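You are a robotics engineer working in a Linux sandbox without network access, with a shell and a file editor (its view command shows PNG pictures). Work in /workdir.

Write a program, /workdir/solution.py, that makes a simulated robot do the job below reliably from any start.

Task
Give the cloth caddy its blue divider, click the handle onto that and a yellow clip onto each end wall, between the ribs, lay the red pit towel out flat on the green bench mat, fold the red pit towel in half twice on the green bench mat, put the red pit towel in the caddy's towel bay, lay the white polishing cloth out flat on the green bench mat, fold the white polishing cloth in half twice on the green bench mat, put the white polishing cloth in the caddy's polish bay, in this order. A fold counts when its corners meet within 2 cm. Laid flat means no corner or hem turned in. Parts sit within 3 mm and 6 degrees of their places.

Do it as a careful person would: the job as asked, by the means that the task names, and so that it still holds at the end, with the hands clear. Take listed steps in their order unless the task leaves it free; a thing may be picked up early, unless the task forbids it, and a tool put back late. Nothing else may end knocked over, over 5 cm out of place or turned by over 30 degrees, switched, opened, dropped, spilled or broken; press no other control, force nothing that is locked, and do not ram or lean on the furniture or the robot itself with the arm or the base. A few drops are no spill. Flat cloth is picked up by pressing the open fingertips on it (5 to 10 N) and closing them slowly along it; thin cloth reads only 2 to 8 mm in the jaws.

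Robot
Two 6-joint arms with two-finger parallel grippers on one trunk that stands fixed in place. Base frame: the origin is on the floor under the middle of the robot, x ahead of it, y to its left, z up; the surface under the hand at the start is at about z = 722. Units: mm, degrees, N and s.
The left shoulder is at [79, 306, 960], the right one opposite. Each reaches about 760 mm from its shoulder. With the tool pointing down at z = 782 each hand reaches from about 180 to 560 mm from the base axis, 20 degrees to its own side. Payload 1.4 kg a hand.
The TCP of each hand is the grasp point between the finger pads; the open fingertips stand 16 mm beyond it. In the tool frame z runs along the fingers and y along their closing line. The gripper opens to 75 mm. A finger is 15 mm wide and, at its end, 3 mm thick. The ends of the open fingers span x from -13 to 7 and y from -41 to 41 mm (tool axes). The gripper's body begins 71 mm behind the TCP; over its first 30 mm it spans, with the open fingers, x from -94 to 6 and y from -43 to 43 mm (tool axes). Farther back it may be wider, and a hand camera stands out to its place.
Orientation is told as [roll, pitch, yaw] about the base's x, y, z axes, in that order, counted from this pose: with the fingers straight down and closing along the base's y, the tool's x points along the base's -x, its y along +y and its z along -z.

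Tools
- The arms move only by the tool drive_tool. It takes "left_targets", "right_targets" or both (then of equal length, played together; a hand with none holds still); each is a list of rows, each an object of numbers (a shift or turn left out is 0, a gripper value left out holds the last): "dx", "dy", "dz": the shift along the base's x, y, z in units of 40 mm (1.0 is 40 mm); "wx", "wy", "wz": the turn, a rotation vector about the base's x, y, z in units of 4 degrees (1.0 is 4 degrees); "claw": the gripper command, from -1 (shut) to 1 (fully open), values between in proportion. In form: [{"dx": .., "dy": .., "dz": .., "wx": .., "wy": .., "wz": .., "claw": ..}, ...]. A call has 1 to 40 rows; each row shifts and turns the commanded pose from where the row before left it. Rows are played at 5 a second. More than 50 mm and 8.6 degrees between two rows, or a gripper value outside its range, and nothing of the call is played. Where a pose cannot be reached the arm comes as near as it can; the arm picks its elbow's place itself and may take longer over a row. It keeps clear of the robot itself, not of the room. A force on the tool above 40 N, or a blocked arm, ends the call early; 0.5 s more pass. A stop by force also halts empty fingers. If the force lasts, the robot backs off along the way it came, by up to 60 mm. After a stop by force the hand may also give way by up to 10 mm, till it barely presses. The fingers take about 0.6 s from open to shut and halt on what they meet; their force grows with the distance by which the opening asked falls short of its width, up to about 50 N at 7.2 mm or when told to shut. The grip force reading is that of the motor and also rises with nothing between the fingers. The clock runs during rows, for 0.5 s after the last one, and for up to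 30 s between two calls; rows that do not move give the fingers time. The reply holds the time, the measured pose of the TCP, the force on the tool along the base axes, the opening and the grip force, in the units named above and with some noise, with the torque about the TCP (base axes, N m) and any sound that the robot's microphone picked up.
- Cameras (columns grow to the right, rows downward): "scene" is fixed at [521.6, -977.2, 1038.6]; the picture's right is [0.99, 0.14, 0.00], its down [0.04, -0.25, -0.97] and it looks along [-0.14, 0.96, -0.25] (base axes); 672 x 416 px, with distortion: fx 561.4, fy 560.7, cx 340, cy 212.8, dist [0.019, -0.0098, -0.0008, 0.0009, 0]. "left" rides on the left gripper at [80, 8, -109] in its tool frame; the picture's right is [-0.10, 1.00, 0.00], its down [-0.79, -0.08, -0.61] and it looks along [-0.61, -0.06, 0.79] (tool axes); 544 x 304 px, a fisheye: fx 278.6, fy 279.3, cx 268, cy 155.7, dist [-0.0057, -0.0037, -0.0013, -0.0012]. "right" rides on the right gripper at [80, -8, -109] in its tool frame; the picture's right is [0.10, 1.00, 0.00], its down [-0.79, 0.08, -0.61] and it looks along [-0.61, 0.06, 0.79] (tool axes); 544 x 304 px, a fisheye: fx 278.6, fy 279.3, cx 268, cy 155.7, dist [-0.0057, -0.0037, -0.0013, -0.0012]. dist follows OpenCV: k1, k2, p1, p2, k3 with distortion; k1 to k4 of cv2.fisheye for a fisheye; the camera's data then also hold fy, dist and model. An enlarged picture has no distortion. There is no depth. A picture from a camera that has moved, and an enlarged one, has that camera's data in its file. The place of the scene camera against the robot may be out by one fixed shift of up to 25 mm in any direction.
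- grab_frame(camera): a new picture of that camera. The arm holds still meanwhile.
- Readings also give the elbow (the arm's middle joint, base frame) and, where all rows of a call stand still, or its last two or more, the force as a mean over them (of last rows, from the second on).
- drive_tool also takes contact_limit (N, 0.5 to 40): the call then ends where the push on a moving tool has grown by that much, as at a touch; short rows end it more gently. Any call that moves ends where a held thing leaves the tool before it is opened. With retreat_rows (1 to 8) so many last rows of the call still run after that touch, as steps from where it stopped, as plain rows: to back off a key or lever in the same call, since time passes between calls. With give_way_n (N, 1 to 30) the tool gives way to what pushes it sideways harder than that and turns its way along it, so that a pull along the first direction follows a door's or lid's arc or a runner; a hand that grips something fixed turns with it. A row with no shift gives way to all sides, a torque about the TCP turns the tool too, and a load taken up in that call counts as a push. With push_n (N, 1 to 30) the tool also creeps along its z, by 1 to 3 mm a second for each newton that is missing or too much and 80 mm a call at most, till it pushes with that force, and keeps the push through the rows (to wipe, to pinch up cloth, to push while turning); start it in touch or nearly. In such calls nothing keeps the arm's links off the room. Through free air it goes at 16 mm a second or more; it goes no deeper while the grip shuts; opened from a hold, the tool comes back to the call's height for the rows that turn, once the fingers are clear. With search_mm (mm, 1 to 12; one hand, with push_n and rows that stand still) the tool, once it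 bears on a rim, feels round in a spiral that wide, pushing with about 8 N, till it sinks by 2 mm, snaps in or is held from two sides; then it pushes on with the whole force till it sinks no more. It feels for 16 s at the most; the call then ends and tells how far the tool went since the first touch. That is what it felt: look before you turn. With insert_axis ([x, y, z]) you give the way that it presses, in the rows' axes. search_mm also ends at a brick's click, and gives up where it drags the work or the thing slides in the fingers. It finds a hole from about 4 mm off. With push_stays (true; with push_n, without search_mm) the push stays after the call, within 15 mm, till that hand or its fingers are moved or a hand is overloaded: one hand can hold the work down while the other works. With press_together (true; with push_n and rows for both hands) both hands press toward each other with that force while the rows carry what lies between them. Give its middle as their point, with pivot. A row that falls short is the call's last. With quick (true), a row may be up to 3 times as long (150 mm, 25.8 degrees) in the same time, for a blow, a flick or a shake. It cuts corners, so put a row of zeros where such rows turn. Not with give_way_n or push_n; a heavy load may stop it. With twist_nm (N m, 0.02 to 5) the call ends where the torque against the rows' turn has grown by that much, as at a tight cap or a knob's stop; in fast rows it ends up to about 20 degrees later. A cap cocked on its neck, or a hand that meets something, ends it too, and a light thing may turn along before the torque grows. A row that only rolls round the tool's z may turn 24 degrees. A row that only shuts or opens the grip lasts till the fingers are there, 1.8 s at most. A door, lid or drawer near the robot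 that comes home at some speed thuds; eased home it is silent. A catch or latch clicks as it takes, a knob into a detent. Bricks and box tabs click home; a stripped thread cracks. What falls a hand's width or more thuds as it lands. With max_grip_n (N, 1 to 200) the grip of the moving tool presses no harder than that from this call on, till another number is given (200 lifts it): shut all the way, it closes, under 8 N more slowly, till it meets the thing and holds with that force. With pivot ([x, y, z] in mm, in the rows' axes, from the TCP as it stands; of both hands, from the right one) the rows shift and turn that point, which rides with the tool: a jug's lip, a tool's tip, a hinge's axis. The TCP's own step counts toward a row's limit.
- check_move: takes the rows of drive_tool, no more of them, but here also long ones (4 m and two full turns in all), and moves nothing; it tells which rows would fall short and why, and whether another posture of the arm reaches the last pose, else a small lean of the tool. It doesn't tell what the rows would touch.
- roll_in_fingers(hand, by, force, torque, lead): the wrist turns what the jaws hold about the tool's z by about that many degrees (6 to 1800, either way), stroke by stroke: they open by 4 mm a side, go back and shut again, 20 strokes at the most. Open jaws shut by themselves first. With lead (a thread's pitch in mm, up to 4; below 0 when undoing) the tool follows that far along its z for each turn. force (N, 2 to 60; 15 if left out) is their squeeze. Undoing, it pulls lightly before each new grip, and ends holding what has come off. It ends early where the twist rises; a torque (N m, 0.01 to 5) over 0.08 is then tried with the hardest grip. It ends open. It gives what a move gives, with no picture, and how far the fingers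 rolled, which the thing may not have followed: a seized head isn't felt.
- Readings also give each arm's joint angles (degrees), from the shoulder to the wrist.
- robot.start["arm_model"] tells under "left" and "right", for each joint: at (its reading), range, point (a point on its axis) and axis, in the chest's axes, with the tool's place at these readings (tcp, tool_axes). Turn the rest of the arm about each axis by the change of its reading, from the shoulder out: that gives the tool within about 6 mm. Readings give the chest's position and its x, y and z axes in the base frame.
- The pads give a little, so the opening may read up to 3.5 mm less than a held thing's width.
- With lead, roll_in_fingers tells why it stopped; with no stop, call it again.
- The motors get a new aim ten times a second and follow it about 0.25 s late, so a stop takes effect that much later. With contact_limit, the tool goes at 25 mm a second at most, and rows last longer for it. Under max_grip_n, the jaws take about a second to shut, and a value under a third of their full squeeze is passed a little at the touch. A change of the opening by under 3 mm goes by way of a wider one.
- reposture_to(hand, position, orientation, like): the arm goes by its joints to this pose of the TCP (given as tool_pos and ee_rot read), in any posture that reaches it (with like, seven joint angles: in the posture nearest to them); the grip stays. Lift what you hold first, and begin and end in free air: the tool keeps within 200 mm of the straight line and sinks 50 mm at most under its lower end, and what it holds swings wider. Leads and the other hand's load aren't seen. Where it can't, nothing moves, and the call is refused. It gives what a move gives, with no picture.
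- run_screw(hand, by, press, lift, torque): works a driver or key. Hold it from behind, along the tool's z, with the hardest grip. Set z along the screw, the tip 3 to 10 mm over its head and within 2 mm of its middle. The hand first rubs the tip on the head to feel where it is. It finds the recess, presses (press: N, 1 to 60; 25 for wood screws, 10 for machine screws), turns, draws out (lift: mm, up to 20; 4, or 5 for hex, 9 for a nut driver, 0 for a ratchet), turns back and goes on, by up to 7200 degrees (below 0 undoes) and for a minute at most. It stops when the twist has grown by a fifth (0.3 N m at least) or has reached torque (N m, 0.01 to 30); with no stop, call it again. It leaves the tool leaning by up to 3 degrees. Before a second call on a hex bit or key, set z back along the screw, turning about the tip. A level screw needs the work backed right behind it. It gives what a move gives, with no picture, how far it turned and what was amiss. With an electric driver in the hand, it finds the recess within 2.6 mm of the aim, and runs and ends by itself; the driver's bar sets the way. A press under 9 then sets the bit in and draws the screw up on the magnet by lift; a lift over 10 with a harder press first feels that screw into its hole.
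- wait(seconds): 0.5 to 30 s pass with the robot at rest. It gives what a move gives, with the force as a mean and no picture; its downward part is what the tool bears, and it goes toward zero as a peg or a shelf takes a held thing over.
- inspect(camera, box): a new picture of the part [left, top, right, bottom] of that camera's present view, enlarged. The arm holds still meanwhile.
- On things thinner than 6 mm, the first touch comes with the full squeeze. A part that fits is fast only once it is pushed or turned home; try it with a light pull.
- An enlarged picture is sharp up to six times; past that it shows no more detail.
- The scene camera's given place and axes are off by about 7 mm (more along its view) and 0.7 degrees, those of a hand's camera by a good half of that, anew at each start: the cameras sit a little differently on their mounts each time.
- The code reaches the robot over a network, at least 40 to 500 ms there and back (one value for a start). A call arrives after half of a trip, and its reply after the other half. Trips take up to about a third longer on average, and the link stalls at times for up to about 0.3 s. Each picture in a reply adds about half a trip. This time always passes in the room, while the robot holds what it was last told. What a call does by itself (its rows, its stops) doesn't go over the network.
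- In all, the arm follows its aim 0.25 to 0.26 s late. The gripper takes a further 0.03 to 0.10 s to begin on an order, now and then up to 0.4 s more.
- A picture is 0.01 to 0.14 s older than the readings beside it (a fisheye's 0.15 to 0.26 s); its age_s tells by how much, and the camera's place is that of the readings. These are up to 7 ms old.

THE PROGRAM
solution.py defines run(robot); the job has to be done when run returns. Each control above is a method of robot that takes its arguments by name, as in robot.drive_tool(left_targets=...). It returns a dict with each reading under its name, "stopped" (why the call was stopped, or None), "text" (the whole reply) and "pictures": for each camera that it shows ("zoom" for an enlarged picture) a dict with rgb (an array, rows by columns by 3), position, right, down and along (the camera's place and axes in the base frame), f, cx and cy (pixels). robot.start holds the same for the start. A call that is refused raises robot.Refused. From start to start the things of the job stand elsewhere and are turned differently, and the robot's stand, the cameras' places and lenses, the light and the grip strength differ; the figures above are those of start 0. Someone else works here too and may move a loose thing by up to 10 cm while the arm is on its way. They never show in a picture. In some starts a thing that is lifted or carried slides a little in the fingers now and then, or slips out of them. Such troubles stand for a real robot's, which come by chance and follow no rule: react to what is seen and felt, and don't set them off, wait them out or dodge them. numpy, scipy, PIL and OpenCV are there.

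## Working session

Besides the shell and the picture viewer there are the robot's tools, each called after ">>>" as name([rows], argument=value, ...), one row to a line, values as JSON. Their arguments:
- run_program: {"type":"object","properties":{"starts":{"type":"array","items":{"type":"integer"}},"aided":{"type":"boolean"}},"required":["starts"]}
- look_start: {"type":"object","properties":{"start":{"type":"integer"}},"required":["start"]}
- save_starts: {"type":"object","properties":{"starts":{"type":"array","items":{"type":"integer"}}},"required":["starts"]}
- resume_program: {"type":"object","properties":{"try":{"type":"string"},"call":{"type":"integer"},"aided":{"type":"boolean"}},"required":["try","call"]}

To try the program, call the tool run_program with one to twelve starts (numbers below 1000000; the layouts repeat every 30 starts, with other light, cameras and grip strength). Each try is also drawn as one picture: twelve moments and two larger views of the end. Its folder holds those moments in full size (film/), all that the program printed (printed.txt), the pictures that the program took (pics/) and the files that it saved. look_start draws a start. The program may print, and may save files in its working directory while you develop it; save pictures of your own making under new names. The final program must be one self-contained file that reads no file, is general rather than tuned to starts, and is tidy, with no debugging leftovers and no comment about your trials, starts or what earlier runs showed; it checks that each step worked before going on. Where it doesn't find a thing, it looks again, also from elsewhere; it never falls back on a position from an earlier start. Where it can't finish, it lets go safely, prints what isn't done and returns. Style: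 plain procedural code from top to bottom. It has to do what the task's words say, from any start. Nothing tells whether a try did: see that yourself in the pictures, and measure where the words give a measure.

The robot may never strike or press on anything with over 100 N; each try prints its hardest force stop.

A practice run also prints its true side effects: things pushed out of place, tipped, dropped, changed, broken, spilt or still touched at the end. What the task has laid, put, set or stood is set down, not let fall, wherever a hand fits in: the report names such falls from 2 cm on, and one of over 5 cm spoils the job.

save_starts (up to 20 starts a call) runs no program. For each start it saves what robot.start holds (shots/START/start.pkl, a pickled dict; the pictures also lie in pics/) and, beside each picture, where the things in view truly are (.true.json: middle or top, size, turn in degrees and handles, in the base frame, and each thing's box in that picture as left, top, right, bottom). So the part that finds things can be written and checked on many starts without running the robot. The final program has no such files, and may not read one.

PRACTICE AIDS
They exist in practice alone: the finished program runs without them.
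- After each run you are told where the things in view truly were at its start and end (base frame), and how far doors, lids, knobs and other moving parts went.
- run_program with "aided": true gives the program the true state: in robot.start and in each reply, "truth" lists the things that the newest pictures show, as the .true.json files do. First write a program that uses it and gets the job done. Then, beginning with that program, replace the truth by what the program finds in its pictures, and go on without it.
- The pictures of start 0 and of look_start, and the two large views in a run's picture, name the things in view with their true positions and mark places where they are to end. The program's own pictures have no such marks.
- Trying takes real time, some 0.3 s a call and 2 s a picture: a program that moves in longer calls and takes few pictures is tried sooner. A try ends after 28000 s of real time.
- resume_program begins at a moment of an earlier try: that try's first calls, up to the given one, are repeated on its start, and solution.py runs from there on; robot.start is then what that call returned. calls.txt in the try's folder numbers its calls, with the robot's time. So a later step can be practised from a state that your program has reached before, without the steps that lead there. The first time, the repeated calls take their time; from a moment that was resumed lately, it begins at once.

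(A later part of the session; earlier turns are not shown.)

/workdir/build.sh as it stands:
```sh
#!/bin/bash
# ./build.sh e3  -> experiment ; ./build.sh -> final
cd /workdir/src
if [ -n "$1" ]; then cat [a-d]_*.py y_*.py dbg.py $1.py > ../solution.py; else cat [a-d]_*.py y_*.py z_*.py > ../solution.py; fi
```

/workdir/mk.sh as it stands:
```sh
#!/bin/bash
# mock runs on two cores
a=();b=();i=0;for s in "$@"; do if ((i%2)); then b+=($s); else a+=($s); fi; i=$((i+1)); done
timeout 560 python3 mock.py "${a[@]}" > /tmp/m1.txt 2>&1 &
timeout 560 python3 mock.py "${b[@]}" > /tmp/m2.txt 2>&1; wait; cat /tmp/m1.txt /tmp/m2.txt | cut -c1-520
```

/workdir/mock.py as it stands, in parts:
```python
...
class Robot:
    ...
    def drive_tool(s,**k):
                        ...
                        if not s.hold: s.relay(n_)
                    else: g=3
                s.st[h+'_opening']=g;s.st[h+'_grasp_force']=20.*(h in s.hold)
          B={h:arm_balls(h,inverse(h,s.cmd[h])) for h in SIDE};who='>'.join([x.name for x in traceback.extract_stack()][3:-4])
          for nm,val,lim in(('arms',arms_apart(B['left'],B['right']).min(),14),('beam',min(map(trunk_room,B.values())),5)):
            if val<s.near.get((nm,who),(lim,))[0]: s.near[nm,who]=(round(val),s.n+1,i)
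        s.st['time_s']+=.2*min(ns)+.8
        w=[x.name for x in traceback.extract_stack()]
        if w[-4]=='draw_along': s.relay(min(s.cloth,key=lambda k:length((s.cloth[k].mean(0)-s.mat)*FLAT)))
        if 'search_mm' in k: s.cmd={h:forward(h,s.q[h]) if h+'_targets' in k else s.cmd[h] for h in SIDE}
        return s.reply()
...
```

```bash
cd /workdir && cat src/a_motion.py; cat src/dbg.py; cat cs.sh cl.sh ed.py
```

```text
"""Assembles the cloth caddy, then lays out, folds and stows the towel and the polishing cloth.

Lengths are in mm, angles in degrees. A pose is a pair (position, rotation matrix) in the base frame.
"""
import re

import cv2
import numpy as np
from scipy.linalg import block_diag
from scipy.spatial.transform import Rotation

# ---------------------------------------------------------------- geometry

UP = np.array([0.0, 0.0, 1.0])
FLAT = np.array([1.0, 1.0, 0.0])
S = {}  # what the program knows at present; filled by begin()


def turn(vector):
    return cv2.Rodrigues(np.radians(np.array(vector, float)))[0]


def yaw(angle):
    return turn([0, 0, angle])


def turn_vector(rotation):
    return Rotation.from_matrix(rotation).as_rotvec(degrees=True)


def length(vector):
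    return np.linalg.norm(vector, axis=-1)


def unit(vector):
    vector = np.asarray(vector, float)
    return vector / (length(vector)[..., None] + 1e-12)


def bearing(vector):
    return np.degrees(np.arctan2(vector[1], vector[0]))


def wrap(angle, period=360):
    return (angle + period / 2) % period - period / 2


def place(pose, points):
    """From a pose's own frame to the frame that the pose is given in."""
    return pose[0] + np.asarray(points, float) @ pose[1].T


def local(pose, points):
    return (np.asarray(points, float) - pose[0]) @ pose[1]


def compose(a, b):
    return place(a, b[0]), a[1] @ b[1]


def invert(pose):
    return -pose[0] @ pose[1], pose[1].T


def raised(pose, height):
    return pose[0] + height * UP, pose[1]


def shifted(pose, shift):
    return pose[0] + shift, pose[1]


def pivoted(pose, point, vector):
    """A pose turned about a point."""
    return point + turn(vector) @ (pose[0] - point), turn(vector) @ pose[1]


def at_height(point, z):
    return np.array([point[0], point[1], z], float)


# ---------------------------------------------------------------- the arms

SIDE = {'left': 1, 'right': -1}
DOWN = np.diag([-1.0, 1.0, -1.0])
TIP = np.array([4.0, 0.0, 16.0])  # the fingertips, in the tool frame
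UPPER_ARM, FOREARM, WRIST, ELBOW_BEND = 264.0, 252.2, 74.0, np.radians(13.77)
FLANGE = np.array([44.06, 0.0, 166.3])
JOINT_LOW = np.array([-143, -83, 42, -83, 7, -113])
JOINT_HIGH = np.array([143, 113, 170, 83, 173, 113])
DEAD_BAND = np.array([0.5, 1.1, 0.95, 0.83, 0.84, 0.85])  # how far friction and play keep a joint behind its command
PLAY = np.array([0.2, 0.06, 0.05, 0.08, 0.12, 0.2])
RATTLE = np.array([0.2, 0.1, 0.1, 0.25, 0.3, 0.3])
STIFFNESS = np.array([80.0, 80.0, 80.0, 10.0, 10.0, 10.0])  # N m per radian
# The room that the robot keeps round an arm, as balls: link (upper arm, forearm, wrist, tool), place on it and radius.
BALLS = np.array([[0, 0, 0, 10, 70], [0, 0, 0, -100, 52], [1, -35, 0, -200, 58], [1, -35, 0, -140, 42], [1, -35, 0, -80, 40],
                  [1, 0, 0, 0, 54], [1, 29, 0, 28, 43], [2, -67, 0, -4, 38], [2, -25, 0, 0, 38], [2, 20, 0, -10, 40],
                  [3, -44, 0, -110, 36], [3, -90, 50, -68, 15], [3, -90, -50, -68, 15], [3, -80, 0, -76, 22], [3, -12, 63, -66, 11],
                  [3, -12, -63, -66, 11], [3, 84, 0, -124, 17], [3, 40, 0, -112, 12], [3, -35, 45, -22, 14], [3, -35, -45, -22, 14],
                  [3, -4, 0, -4, 36]], float)
TABLE = 722.0
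CLEAR = TABLE + 128  # a TCP this high passes over everything on the bench

# Calibration, estimated from the pictures. For each arm: joint offsets (6), the camera's shift and turn on its
# mount (6), the arm base's shift and turn (6) and sag (3). For the mat and the caddy: x, y and yaw.
SLOT = {'left': slice(0, 21), 'right': slice(21, 42), 'mat': slice(42, 45), 'caddy': slice(45, 48)}
ARM_GUESS = np.r_[0, -0.5, 0.2, np.zeros(13), -0.55, 0, 0.04, 0.07, 0.42]
ARM_SPREAD = np.r_[0.6, 0.8, 1, 2.4, 1.4, 2.7, 3, 3, 3.7, [0.35] * 3, 5, 3, 3, 0.3, 0.5, 0.4, 0.03, 0.1, 0.3]


def arm_base(hand):
    return np.array([60.0, 300.0 * SIDE[hand], 960.0])


def forward(hand, joints):
    swing, shoulder, elbow, wrist, roll, spin = np.radians(joints)
    out = np.array([np.cos(swing), np.sin(swing), 0])
    side = np.array([-out[1], out[0], 0])
    pitch = shoulder + elbow + wrist
    links = np.array([UPPER_ARM, FOREARM, WRIST])
    slopes = np.array([shoulder, shoulder + elbow - ELBOW_BEND, pitch])
    centre = arm_base(hand) + out * (20 + links @ np.sin(slopes)) + UP * (links @ np.cos(slopes))
    ahead = out * np.sin(pitch) + UP * np.cos(pitch)
    x = out * np.cos(pitch) - UP * np.sin(pitch)
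    y = side * np.sin(roll) - ahead * np.cos(roll)
    rotation = np.column_stack([x * np.cos(spin) + y * np.sin(spin), y * np.cos(spin) - x * np.sin(spin),
                                ahead * np.sin(roll) + side * np.cos(roll)])
    return centre + rotation @ FLANGE, rotation


def inverse(hand, pose):
    """Joint angles for a pose; the elbow comes out straight if the pose is too far away."""
    centre = pose[0] - pose[1] @ FLANGE - arm_base(hand)
    swing = np.arctan2(centre[1], centre[0])
    out = np.array([np.cos(swing), np.sin(swing), 0])
    side = np.array([-out[1], out[0], 0])
    z = pose[1][:, 2]
    pitch = np.arctan2(z @ out, z[2]) % (2 * np.pi)
    radius, height = centre @ out - 20 - WRIST * np.sin(pitch), centre[2] - WRIST * np.cos(pitch)
    bend = np.arccos(max(-1, min(1, (radius ** 2 + height ** 2 - UPPER_ARM ** 2 - FOREARM ** 2) / (2 * UPPER_ARM * FOREARM))))
    shoulder = np.arctan2(radius, height) - np.arctan2(FOREARM * np.sin(bend), UPPER_ARM + FOREARM * np.cos(bend))
    roll = np.arccos(max(-1, min(1, z @ side)))
    x = out * np.cos(pitch) - UP * np.sin(pitch)
    y = side * np.sin(roll) - (out * np.sin(pitch) + UP * np.cos(pitch)) * np.cos(roll)
    spin = np.arctan2(y @ pose[1][:, 0], x @ pose[1][:, 0])
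    return np.degrees([swing, shoulder, bend + ELBOW_BEND, pitch - shoulder - bend - ELBOW_BEND, roll, spin])


def joint_error(errors, joints):
    """By how much the true joint angles exceed the motors' readings."""
    _, shoulder, elbow, wrist, roll, _ = np.radians(joints)
    on_wrist = (0.74 + 0.6 * np.sin(roll)) * np.sin(shoulder + elbow + wrist)
    on_elbow = on_wrist + 4.5 * np.sin(shoulder + elbow - ELBOW_BEND)
    error = errors[:6].copy()
    error[1:4] += errors[18:21] * [on_elbow + 7.9 * np.sin(shoulder), on_elbow, on_wrist]
    return error


def base_error(hand, errors):
    rotation = turn(errors[15:18])
    shift = errors[12:15] + [4.4 * errors[3], 2.2 * errors[4], 0]  # wrist offsets turn the hand more than they move its tips
    return arm_base(hand) + shift - rotation @ arm_base(hand), rotation


def errors_of(hand):
    return S['calibration'][SLOT[hand]]


def reading(hand):
    rotation = Rotation.from_euler('xyz', S['reply'][hand + '_ee_rot'], degrees=True).as_matrix()
    return np.array(S['reply'][hand + '_tool_pos'], float), rotation @ DOWN


def opening(hand):
    return S['reply'][hand + '_opening']


def true_joints(hand, read, errors):
    joints = inverse(hand, read)
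    return joints + joint_error(errors, joints) - PLAY * np.tanh((inverse(hand, S['command'][hand]) - joints) / 0.3)


def true_pose(hand, read, errors):
    return compose(base_error(hand, errors), forward(hand, true_joints(hand, read, errors)))


def tool(hand):
    """Where the TCP truly is."""
    return true_pose(hand, reading(hand), errors_of(hand))


def joints_for(hand, pose):
    return inverse(hand, compose(invert(base_error(hand, errors_of(hand))), pose))


def pose_at(hand, joints):
    return compose(base_error(hand, errors_of(hand)), forward(hand, joints))


def goal(hand):
    """Where the TCP will be after the moves planned so far."""
    return pose_at(hand, S['goal'][hand])


def reserve(hand, pose):
    """The least distance of a joint from the end of its useful range; below zero the pose is out of reach."""
    joints = joints_for(hand, pose)
    return min((joints - JOINT_LOW).min(), (JOINT_HIGH - joints).min())


def arm_balls(hand, joints):
    """The centres of the balls that fill an arm."""
    swing, shoulder, elbow, wrist = joints[:4]
    point, links = arm_base(hand) + 20 * yaw(swing)[:, 0], []
    for span, slope in ((UPPER_ARM, shoulder), (FOREARM, shoulder + elbow - np.degrees(ELBOW_BEND)), (WRIST, shoulder + elbow + wrist)):
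        rotation = yaw(swing) @ turn([0, slope, 0])
        point = point + span * rotation[:, 2]
        links.append((point, rotation))
    links.append(forward(hand, joints))
    return np.vstack([place(link, BALLS[BALLS[:, 0] == index, 1:4]) for index, link in enumerate(links)])


def balls_at(hand, pose):
    joints = joints_for(hand, pose)
    return arm_balls(hand, joints - joint_error(errors_of(hand), joints))


def arms_apart(left, right):
    """The gaps between all balls of the left arm and all of the right."""
    return length(left[..., :, None, :] - right[..., None, :, :]) - BALLS[:, 4:] - BALLS[:, 4]


def trunk_room(balls):
    """How far an arm stays from the beam that crosses the robot's trunk."""
    return (length(np.maximum(np.abs(balls - [0, 0, 831.5]) - [162, 420, 29.5], 0)) - BALLS[:, 4])[2:].min()


def aim(point, heading, tilt):
    """The pose with the fingertips at a point, leaning so that they point along a heading, with the jaws level."""
    rotation = yaw(heading) @ turn([0, -tilt, 0]) @ DOWN
    return point - rotation @ TIP, rotation


def outward(hand, point):
    return bearing(point - arm_base(hand))


def leaning(hand, point, rotation):
    """The pose with the fingertips at a point that the arm reaches with the least lean and spin away from a rotation."""
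    across, poses = yaw(outward(hand, point))[:, 1], []
    for lean in sorted(range(-60, 90, 3), key=abs):
        turned = turn(-lean * across) @ rotation
        spin = S['goal'][hand][5] + wrap(joints_for(hand, (point - turned @ TIP, turned))[5] - S['goal'][hand][5])
        turned = turned @ yaw(np.clip(spin, -104, 104) - spin)
        poses.append((point - turned @ TIP, turned))
        if reserve(hand, poses[-1]) > 4:
            return poses[-1]
    return max(poses, key=lambda pose: reserve(hand, pose))


def reach(hand, point, tilt=0):
    return leaning(hand, point, aim(point, outward(hand, point), tilt)[1])


# ---------------------------------------------------------------- moving

def forget_command(hand):
    """After a stop the robot takes the place where the hand stands as its new command."""
    S['command'][hand] = reading(hand)
    S['goal'][hand] = true_joints(hand, reading(hand), errors_of(hand))
    S['lead'][hand], S['trim'][hand] = np.zeros(6), np.zeros(6)
    S['push'][hand] = np.zeros(3)


def levers(hand, joints, point=TIP):
    """How a point of the tool moves with each joint, in mm a degree."""
    at = place(forward(hand, joints), point)
    return np.array([place(forward(hand, joints + step), point) - at for step in np.eye(6) * 0.01]) / 0.01


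def queue_row(hand):
    """Queues the command that takes the joints to their goal against friction and makes them give the push."""
    joints = S['goal'][hand]
    command = joints - joint_error(errors_of(hand), joints) + S['lead'][hand] + S['trim'][hand]
    if S['push'][hand].any():
        torques = np.degrees(levers(hand, joints)) @ S['push'][hand] / 1000
        command += np.degrees(torques / STIFFNESS)
    S['queue'][hand].append((forward(hand, np.clip(command, JOINT_LOW - [4, 4, 20, 4, 4, 4], JOINT_HIGH + 4)), S['claw'][hand]))


def route(hand, pose, count):
    """Joint angles along the straight line to a pose, or straight through joint space if that line can't be held."""
    start, first, last = goal(hand), S['goal'][hand], joints_for(hand, pose)
    swing = turn_vector(pose[1] @ start[1].T)
    shares = np.arange(count + 1) / count
    path = np.array([joints_for(hand, (start[0] + share * (pose[0] - start[0]), turn(share * swing) @ start[1])) for share in shares])
    low, high = np.min([JOINT_LOW, first, last], 0) - 2, np.max([JOINT_HIGH, first, last], 0) + 2
    if (path < low).any() or (path > high).any() or np.abs(np.diff(path, axis=0)).max() > 30:
        path = first + shares[:, None] * (last - first)
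    return path[1:]


def rows_needed(hand, pose, step):
    swing = max(length(turn_vector(pose[1] @ goal(hand)[1].T)), abs(joints_for(hand, pose)[5] - S['goal'][hand][5]) * 0.8)
    return int(max(length(pose[0] - goal(hand)[0]) / step, swing / 7)) + 1


def plan(hand, pose=None, claw=None, step=35, rows=None, push=None):
    """Queues a move (step: mm a row). The opening and the force on what the tips touch change evenly along it."""
    pose = pose or goal(hand)
    count = rows or rows_needed(hand, pose, step)
    for index, joints in enumerate(route(hand, pose, count)):
        S['lead'][hand] = np.clip(S['lead'][hand] + (joints - S['goal'][hand]) * DEAD_BAND / 0.2, -DEAD_BAND, DEAD_BAND)
        S['goal'][hand] = joints
        if claw is not None:
            S['claw'][hand] += (claw - S['claw'][hand]) / (count - index)
        if push is not None:
            S['push'][hand] = S['push'][hand] + (push - S['push'][hand]) / (count - index)
        queue_row(hand)


def pause(hand, rows):
    for _ in range(rows):
        queue_row(hand)


def plan_together(poses, step=35, **options):
    """Queues moves of one or both hands that begin and end at the same time."""
    longest = max(len(queue) for queue in S['queue'].values())
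    count = max(rows_needed(hand, pose, step) for hand, pose in poses.items())
    for hand, pose in poses.items():
        pause(hand, longest - len(S['queue'][hand]))
        plan(hand, pose, rows=count, **options)


def stagger():
    """Delays one hand's queued moves by as few rows as keep the arms apart."""
    if not all(S['queue'].values()):
        return
    rows = {hand: [(S['command'][hand], S['queue'][hand][0][1])] + S['queue'][hand] for hand in SIDE}
    left, right = (np.array([arm_balls(hand, inverse(hand, pose)) for pose, _ in rows[hand]]) for hand in SIDE)
    room, ticks, best = arms_apart(left[:, None], right).min(axis=(2, 3)), np.arange(len(left) + len(right)), (-np.inf, 0)
    for delay in range(-len(left), len(right) + 1):
        gaps = room[np.clip(ticks - max(delay, 0), 0, len(left) - 1), np.clip(ticks + min(delay, 0), 0, len(right) - 1)]
        best = max(best, (min(gaps.min(), 35) - 0.3 * abs(delay), delay))
    for hand in SIDE:
        S['queue'][hand][:0] = rows[hand][:1] * max(0, best[1] * SIDE[hand])


def send(queues):
    """Turns commanded poses into rows and runs them. Gives how many of the poses were reached."""
    rows, origins = {hand: [] for hand in queues}, []
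    for index in range(max(len(queue) for queue in queues.values())):
        steps = {}
        for hand, queue in queues.items():
            pose, claw = queue[min(index, len(queue) - 1)]
            steps[hand] = pose[0] - S['command'][hand][0], turn_vector(pose[1] @ S['command'][hand][1].T), claw
            S['command'][hand] = pose
        parts = 1 + int(max(max(length(shift) / 49.5, length(swing) / 8.5) for shift, swing, _ in steps.values()))
        origins += [index] * parts
        for hand, (shift, swing, claw) in steps.items():
            values = np.r_[shift / 40 / parts, swing / 4 / parts, np.clip(claw / 37.5 - 1, -1, 1)]
            rows[hand] += [dict(zip(('dx', 'dy', 'dz', 'wx', 'wy', 'wz', 'claw'), values.tolist()))] * parts
    for first in range(0, len(origins), 40):
        reply = S['reply'] = S['robot'].drive_tool(**{hand + '_targets': rows[hand][first:first + 40] for hand in queues})
        S['snaps'] += 'snap' in reply['text'] or 'click' in reply['text']
        if reply['stopped'] or 'out of reach' in reply['text']:
            for hand in SIDE if reply['stopped'] else queues:
                forget_command(hand)
            S['adrift'] = set() if reply['stopped'] else S['adrift'] | set(queues)
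            row = re.search(r'row (\d+)', reply['stopped'] or '')
            return origins[min(first + (int(row[1]) - 1 if row else 0), len(origins) - 1)]
    return origins[-1] + 1


def play():
    """Runs the queued moves. Tells whether they ran to their end.

    Cloth that settles in the jaws is often reported as lost, so that stop only counts while a part is held."""
    queues = {hand: queue for hand, queue in S['queue'].items() if queue}
    planned = {key: dict(S[key]) for key in ('goal', 'lead', 'trim', 'push')}
    S['queue'] = {hand: [] for hand in SIDE}
    for _ in range(5) if queues else ():
        S.update({key: dict(value) for key, value in planned.items()})
        done = send(queues)
        if done == max(len(queue) for queue in queues.values()):
            return True
        if S['held'] or 'left the tool' not in (S['reply']['stopped'] or ''):
            break
        queues = {hand: queue[min(done, len(queue) - 1):] for hand, queue in queues.items()}
    return not queues


def renew_commands():
    """After a move that fell short the robot's command is unknown: gives it anew for hands that stand in free air."""
    for hand in [hand for hand in S['adrift'] if reading(hand)[0][2] > CLEAR - 20]:
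        position, rotation = S['command'][hand]
        try:
            S['reply'] = S['robot'].reposture_to(hand=hand, position=position.tolist(), like=list(S['reply'][hand + '_joint angles']),
                                                 orientation=Rotation.from_matrix(rotation @ DOWN).as_euler('xyz', degrees=True).tolist())
            S['adrift'].discard(hand)
        except S['robot'].Refused:
            continue


def travel(hand, pose, claw=None, height=CLEAR):
    """Queues a move that rises clear, crosses over and comes down to a pose."""
    start = goal(hand)
    if length((pose[0] - start[0]) * FLAT) > 12 or length(turn_vector(pose[1] @ start[1].T)) > 10:
        if start[0][2] < height - 5:
            plan(hand, raised(start, height - start[0][2]))
            pause(hand, 1)
        S['trim'][hand] = np.zeros(6)
        plan(hand, raised(pose, max(0, height - pose[0][2])), claw, step=42)
    plan(hand, pose, claw, step=25)


def tips(hand):
    return place(tool(hand), TIP)


def relax(hand):
    """Queues a row that takes all force off the hand where it stands."""
    S['goal'][hand] = joints_for(hand, tool(hand))
    S['lead'][hand], S['trim'][hand], S['push'][hand] = np.zeros(6), np.zeros(6), np.zeros(3)
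    queue_row(hand)


def dip(hand, depth, rows):
    """Queues a move down by the shoulder alone, which leaves the other joints as they stand."""
    change = -depth / levers(hand, S['goal'][hand])[1, 2]
    S['lead'][hand][1] = np.sign(change) * DEAD_BAND[1]
    for _ in range(rows):
        S['goal'][hand] = S['goal'][hand] + [0, change / rows, 0, 0, 0, 0]
        queue_row(hand)


def hover(hand, pose, height):
    """Queues a move to where a dip by a height ends in a pose."""
    target = joints_for(hand, pose)
    target[1] += height / levers(hand, target)[1, 2]
    plan(hand, pose_at(hand, target), step=7)
    pause(hand, 1)


def line_up(hand, pose, point=TIP, tolerance=0.9):
    """Lets the wrist make up for the other joints' friction, until a dip would take a point of the tool to its place in a pose.

    Tells whether it stood nearly right from the first."""
    target = joints_for(hand, pose)
    lever = levers(hand, target, point)
    sway = length(lever - lever[1] * lever[:, 2:] / lever[1, 2])
    urge, misses = np.zeros(6), []
    while play() and len(misses) < 7:
        joints = joints_for(hand, tool(hand))
        steps = np.linalg.solve(lever[[1, 3, 4]].T, (target - joints) @ lever)[1:]
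        misses.append((np.abs(steps) * sway[3:5]).max())
        note('line', steps * sway[3:5])
        if misses[-1] <= tolerance + 0.3 * (len(misses) == 1):
            return len(misses) == 1
        for joint, step in zip((3, 4), steps):
            if abs(step) * sway[joint] > tolerance:
                way = np.sign(step)
                urge[joint] = urge[joint] * 1.3 + 0.14 * way if urge[joint] * way > 0 else 0.01 * way
                S['lead'][hand][joint] = way * DEAD_BAND[joint]
                S['trim'][hand][joint] = np.clip(joints[joint] + step + urge[joint] - S['goal'][hand][joint], -3.5, 3.5)
        pause(hand, 1)
    return False


import pickle, time, os, threading, traceback, sys
cv2.setNumThreads(1)
np.set_printoptions(suppress=True,linewidth=200,precision=1,floatmode='fixed')
LOG=[];VIEWS=[];TRUTH={};T0=time.time()
START=int(os.getcwd().split('start')[-1].split('_')[0])
def log(*a):
    with open('log.txt','a') as f: print(len(LOG),*[round(x,2) if isinstance(x,float) else {k:round(float(y),2) for k,y in x.items()} if isinstance(x,dict) else x for x in a],file=f)
class Spy:
    def __init__(s,robot): s.r=robot;s.start=robot.start;s.Refused=robot.Refused;s.note(robot.start)
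    def note(s,r):
        for n in {t['name'] for t in r.get('truth',[])}: TRUTH[n]=[t for t in r['truth'] if t['name']==n]
    def __getattr__(s,name):
        def f(**k):
            t=time.time();r=getattr(s.r,name)(**k);s.note(r)
            d={a:b for a,b in r.items() if a!='pictures'}
            who='>'.join(x.name for x in traceback.extract_stack()[:-1] if x.name in globals() and x.name not in('run','main','play','look'))
            LOG.append((name,k,d,dict(S['command']),who,time.time()-t,{h:goal(h) for h in SIDE},S['calibration'].copy()))
            if 'left_tool_pos' in r:
                x=[l for l in r['text'].split('\n') if l and not l.startswith(('left_','right_','chest','time','left joints','right joints','stops so'))]
                if x and not all('mean' in l for l in x): log('TEXT',who,x)
            return r
        return f
def note(*a): log(*a)
NAMES={'clip':'yellow label clip','handle':'carrying handle','divider':'blue divider'}
def true_part(name,near):
    c=TRUTH['cloth caddy'][0];C=(np.array(c['centre'])*FLAT,yaw(c['yaw']+90))
    t=min(TRUTH[NAMES[name]],key=lambda t:length(local(C,t['centre'])-near))
    return local(C,t['centre']),t['yaw']-c['yaw']-90,t.get('tilt')
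def note_part(views,name,pose,share):
    for v in views: v.setdefault('parts',[]).append((name,pose))
    q=compose(invert(frame('caddy')),pose);x=[q[0]]
    if NAMES[name] in TRUTH: p,a,t=true_part(name,q[0]);x=['err',q[0]-p,wrap(bearing(q[1][:,0])-a,180),'tilt',t,np.degrees(np.arccos(min(1,q[1][2,2])))]
    log('fit',name,share,*x)
def note_truth(what,name,seat,felt):
    x=[]
    if NAMES[name] in TRUTH: p,a,t=true_part(name,seat[0]);x=['true',p-seat[0],wrap(a-90,180),t]
    log(what,name,'felt',felt,*x)
def note_carries(cs):
    for c in cs: log('carry',c['hand'],c['name'],'cost',c['cost'],'w',c['width'],'tilt',np.degrees(np.arcsin(-c['grip'][1][2,0])),place(c['grip'],TIP),c['target'][0])
_look=look
def look(hand,box=AHEAD):
    v=_look(hand,box);v['call']=len(LOG);v['who']=LOG[-1][4];v['gap']=opening(hand);v['tools']={h:tool(h) for h in SIDE}
    flush();VIEWS.append(v);return v
def flush():
    for i,v in enumerate(VIEWS):
        if 'rgb' in v and i<len(VIEWS)-2: VIEWS[i]={a:b for a,b in v.items() if a not in('rgb','hidden')}
    if VIEWS: VIEWS[-1].setdefault('cal',S['calibration'].copy())
def dump():
    flush();pickle.dump((LOG,[{a:b for a,b in v.items() if a not in('rgb','hidden')} for v in VIEWS],{k:v for k,v in S.items() if k not in('robot','reply')}),open('log.pkl','wb'))
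def run(robot):
    def dog(): log('WATCHDOG'); dump(); os._exit(3)
    t=threading.Timer(LIMIT,dog); t.daemon=True; t.start()
    try: main(Spy(robot))
    except Exception: log('EXC',traceback.format_exc()[-700:])
    finally: log('END sim',S['reply']['time_s'],'real',time.time()-T0,'cpu',time.process_time()); dump(); t.cancel()
def offset(): return frame('caddy')[0]-np.array(TRUTH['cloth caddy'][0]['centre'])*FLAT
def own(cloth): return np.array(TRUTH[cloth['name']][0]['own_corners'])+offset()
def note_cloth(cloth,what):
    S['robot'].grab_frame(camera='scene');log_cloth(cloth,what)
def log_cloth(cloth,what):
    t=TRUTH[cloth['name']][0];c=own(cloth)
    log(what,'open',t['lies_open'],'top',t['top_z'],'own',(c-on_mat(0,0)).round().astype(int).tolist(),'d',[int(length((c[i]-c[j])*FLAT)) for i,j in((0,1),(1,2),(2,3),(3,0),(0,2),(1,3))])
def note_shape(cloth,shape):
    S['cloth']=cloth;c,s=four_sides(shape);shape['view']['cloth']=dict(cloth,own=own(cloth),outline=shape['outline'],truth=TRUTH[cloth['name']][0]);shape['view']['pinches']=S['pinched']=[]
    log('SHAPE',shape['open'],shape['whole'],'stray',float(s),sides_of(c));log_cloth(cloth,'  true')
RNG=np.random.default_rng(START)
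def rel(p): return (np.array(p)-on_mat(0,0)).round().astype(int).tolist()
def note_pressed(*a): pass
def note_scene(): S['robot'].grab_frame(camera='scene')
def note_pinch(what,ps):
    if what=='shut': S['pinched']+=[(p['inner'],p['outer']) for p in ps]
    for p in ps:
        h=p['hand'];o=unit((p['outer']-p['inner'])*FLAT);d=tips(h)-p['inner']
        if what=='shut': log(what,h,'open',opening(h),'tilt',round(np.degrees(np.arccos(min(1,-p['pose'][1][2,2])))),'dir',round(bearing(o)),'off',np.array([d@o,np.cross(o,d)[2],tips(h)[2]-724]),'Fz',S['reply'][h+'_wrist_force'][2],S['reply'][h+'_grasp_force'])
    if what!='shut': log(what,[opening(p['hand']) for p in ps],rel(own(S['cloth'])))
def note_held(what,ps,*a): log(what,[(rel(tips(p['hand'])),opening(p['hand'])) for p in ps],'own',rel(own(S['cloth'])),*a)
def note_tips(cloth,ts):
    c=own(cloth)
    for t in ts:
        d=length((c-t['point'])*FLAT);t['id']=int(d.argmin()) if d.min()<24 else -1
    log('tips',[(t['id'],round(float(t['likeness']),1)) for t in ts])
def note_pair(a,b):
    return V.get('oracle',0)*((a['id']>=0)+(b['id']>=0)+2*(min(a['id'],b['id'])>=0 and (a['id']-b['id'])%2)-1)
def note_style(p,line):
    o=unit(p['outer']-p['inner']);w={'along':line,'across':np.cross(line,UP),'diag':p['inward'],'trans':np.cross(p['inward'],UP)}[V['style']]
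    return 5*(1-(o@w)**2)
def note_attempt(n,shape):
    if 'draw' in V: V['draw'](n,shape)
def restore(robot,run,call):
    L,_,st=pickle.load(open(f'/workdir/runs/{run}/log.pkl','rb'));S.clear();S.update(st);e=L[call-1]
    k=max(i for i in range(call) if 'left_tool_pos' in L[i][2])
    for x in L[:call]: robot.note(x[2])
    S.update(robot=robot,reply=L[k][2],command=dict(e[3]),calibration=e[7].copy(),queue={h:[] for h in SIDE},pinched=[],held={})
    S['reply']=robot.wait(seconds=0.5)
    for h in SIDE:
        c=S['command'][h];forget_command(h);S['command'][h]=c;S['claw'][h]=opening(h)
def oc(cloth): return np.array(TRUTH[cloth['name']][0]['own_corners'])
def note_wipe(ps):
    S['pinched']+=[(p['inner'],p['end']) for p in ps];log('wipe',[(p['hand'][0],rel(p['inner'])[:2],rel(p['end'])[:2],round(p['cost'])) for p in ps])
def gaps_now(cloth,n):
    c=oc(cloth);d=length((c[:,None]-c)*FLAT)
    return d.max() if n==2 else min(max(d[0,1],d[2,3]),max(d[1,2],d[3,0]))
#!/bin/bash
# very compact cloth log: ./cs.sh batch starts...
b=$1; shift
for s in $@; do echo "== $s"; grep -E "=====|  true|--- op|spread|slide|FLAT|would not|EXC|stow|over bay|Error" runs/${b}_start$s/log.txt | grep -v TEXT | sed -E 's/own \[\[.*\]\] d/d/; s/; the commanded pose.*//; s/ +/ /g; s/true open//; s/\.0 / /g; s/, /,/g; s/--- op [0-9]+ [0-9.]+/op/; s/^[0-9]+ (op|spread|slide|FLAT|stow)/\1/' | cut -c1-90 | awk '/^[0-9]/{printf "\n%s", $0; next} {printf " | %s", $0}'; echo; done
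#!/bin/bash
# compact cloth log
grep -v "locate\|fingertips\| lifted \|hardest press" runs/$1/log.txt | sed -e 's/ hand out of reach, approached as far as the arm can: row [0-9]* (/ OOR /g; s/the arm would meet the //g; s/lay_flat>//; s/, /,/g' | cut -c1-${2:-150}
import re
def sub(f,a,b,n=1):
    s=open('/workdir/src/'+f).read();assert s.count(a)>=1,(f,a);assert n==0 or s.count(a)==n,(f,a,s.count(a));open('/workdir/src/'+f,'w').write(s.replace(a,b))
def setdef(f,name,new):
    s=open('/workdir/src/'+f).read();m=re.search(r'^def '+name+r'\(.*?\n\n\n',s,re.S|re.M);assert m,name
    open('/workdir/src/'+f,'w').write(s[:m.start()]+(new.strip('\n')+'\n\n\n' if new.strip() else '')+s[m.end():])
```

```bash
cd /workdir && sed -i "s/if w\[-4\]=='draw_along'/if w[-5]=='draw_along'/" mock.py && ./build.sh e10 && ./mk.sh 61 62 85 89 77 66; for s in 61 85; do grep -E "=====|--- op|tidy|wipe|FLAT|would|EXC|stow|fold pair|END" /tmp/mock_start$s/log.txt | cut -c1-140 | head -40; done
```

```text
61 calls 179 sim s 489 lowest 723 cpu 15.3 [] {}
85 calls 178 sim s 484 lowest 723 cpu 15.9 [] {('arms', 'do>fold>lay>carried'): (8, 69, 5)}
77 calls 182 sim s 480 lowest 723 cpu 15.3 [('do>lay_flat>spread>pinch_up', (120, 'right', [6.0, 85.0, 27.0, 73.0, 91.0, 49.0]))] {('arms', 'do>lay_flat>tidy>see_cloth>look>look'): (9, 57, 11), ('arms', 'do>fold>pinch_up>approach'): (12, 69, 30), ('arms', 'do>fold>pinch_up>press_on>line_up'): (7, 70, 1), ('arms', 'do>fold>pinch_up'): (2, 72, 1)}
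62 calls 181 sim s 500 lowest 723 cpu 16.3 [] {}
89 calls 174 sim s 469 lowest 723 cpu 15.6 [('do>lay_flat>spread>pinch_up', (111, 'right', [2.0, 84.0, 29.0, 67.0, 90.0, 31.0]))] {('arms', 'do>fold>pinch_up>approach'): (2, 137, 24), ('arms', 'do>fold>pinch_up>press_on>line_up'): (3, 138, 1), ('arms', 'do>fold>pinch_up'): (3, 140, 1)}
66 calls 178 sim s 475 lowest 723 cpu 14.5 [] {}
28 --- op 0 50.2 60 0 0 1
35 --- op 1 70.6 43 13 2 -1
46 --- op 2 102.8 60 0 2 -1
46 tidy [ 1.9 20.5  1.3 11.5] 1 47.79 30.83
46 wipe [('l', [-32, 119], [17, 116], 1), ('r', [-58, -97], [-9, -100], 0)]
52 tidy back [ 1.7 20.6  1.2 12.0]
52 wipe [('l', [-82, 133], [-103, 129], 0), ('r', [-111, -100], [-115, -106], 0)]
56 FLAT
56 ===== fold 131.8 56 60 28 drape
56 fold pair 0.99
65 ===== fold2 160.4
65 fold pair 3.91
75 ===== stow 188.2 trial crease 58 -6 46 1 -1
75 stow 0.0 right [-1.0 -0.0  0.0] 78.04
84 ===== stow 214.6 trial crease 58 -6 46 0 0.5
84 stow 0.0 right [-1.0 -0.0  0.0] 76.96
93 ===== stow 240.2 real crease 58 -6 46 1 -1
93 stow 0.0 right [-1.0 -0.0  0.0] 76.47
103 stowed open 0.5 top 764.0 own [[-128, 330, 3], [-2, 330, 3], [-2, 205, 3], [-128, 205, 3]] d [125, 125, 125, 125, 177, 177]
107 --- op 0 274.2 40 0 2 1
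116 --- op 1 296.6 43 13 2 -1
124 --- op 2 325.8 43 13 0 1
124 tidy [ 2.6 14.8  2.8 25.8] 3 56.29 41.32
124 wipe [('l', [98, 109], [43, 116], 1), ('r', [70, -101], [16, -96], 0)]
128 tidy back [ 3.0 15.1  2.6 26.0]
128 wipe [('l', [154, 115], [158, 122], 1), ('r', [125, -114], [134, -117], 0)]
132 FLAT
132 ===== fold 354.8 72 60 28 drape
132 fold pair 0.73
141 ===== fold2 383.8
141 fold pair 4.25
151 ===== stow 411.0 trial crease 58 -6 46 0 0.5
151 stow 0.0 right [-1.0 -0.0  0.0] 73.71
160 ===== stow 436.8 trial mid 25 -6 56 0 0.5
160 stow 0.0 right [ 1.0 -0.0  0.0] 63.8
169 ===== stow 463.0 real diag 58 16 90 1 -1
169 stow 7.0 right [ 0.7 -0.7  0.0] 68.15
179 stowed open 0.5 top 784.0 own [[50, 330, 3], [176, 330, 3], [176, 205, 3], [50, 205, 3]] d [125, 125, 125, 125, 177, 177]
179 END sim 489.0 real 15.27 cpu 15.48
30 --- op 0 52.0 43 13 2 1
37 --- op 1 72.4 43 13 0 1
45 --- op 2 101.2 60 0 0 1
45 tidy [ 1.8 19.5  1.7 11.4] 1 46.16 32.16
45 wipe [('l', [-35, 119], [13, 116], 1), ('r', [-61, -95], [-13, -99], 0)]
49 tidy back [ 2.3 20.4  1.6 11.2]
49 wipe [('l', [-83, 132], [-138, 127], 1), ('r', [-111, -98], [-138, -109], 0)]
53 FLAT
53 ===== fold 131.0 56 76 28 drape
53 fold pair 1.05
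63 ===== fold2 160.4
63 fold pair 4.5
73 ===== stow 188.0 trial crease 58 -6 46 0 0.5
73 stow 0.0 right [-1.0 -0.0  0.0] 78.22
82 ===== stow 214.2 trial diag 58 -6 56 1 -1
82 stow 0.0 right [ 0.7 -0.7  0.0] 119.0
91 ===== stow 239.0 real mid 25 16 76 1 -1
91 stow 0.0 right [1.0 0.0 0.0] 47.0
101 stowed open 0.5 top 779.0 own [[-128, 332, 3], [-2, 332, 3], [-2, 206, 3], [-128, 206, 3]] d [125, 125, 125, 125, 177, 177]
105 --- op 0 272.0 40 0 2 1
114 --- op 1 294.8 40 0 0 1
122 --- op 2 323.2 43 13 2 1
122 tidy [ 2.7 16.2  4.2 25.3] 3 55.43 37.93
122 wipe [('l', [56, 109], [2, 115], 1), ('r', [29, -101], [-24, -97], 0)]
126 tidy back [ 3.8 16.6  2.9 24.1]
126 wipe [('r', [98, 0], [144, 9], 0)]
130 FLAT
130 ===== fold 351.6 56 76 20 drape
130 fold pair 1.19
140 ===== fold2 381.0
140 fold pair 3.75
150 ===== stow 408.4 trial diag 58 16 90 0 0.5
150 stow 0.0 right [ 0.7 -0.7  0.0] 66.22
159 ===== stow 431.4 trial mid 25 16 76 0 0.5
159 stow 0.0 right [ 1.0 -0.0  0.0] 44.24
168 ===== stow 456.2 real diag 58 -6 56 0 0.5
168 stow 3.0 right [-0.7 -0.7  0.0] 113.71
178 stowed open 0.5 top 768.0 own [[50, 332, 3], [176, 332, 3], [176, 206, 3], [50, 206, 3]] d [125, 125, 125, 125, 177, 177]
178 END sim 483.8 real 15.88 cpu 30.91
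```

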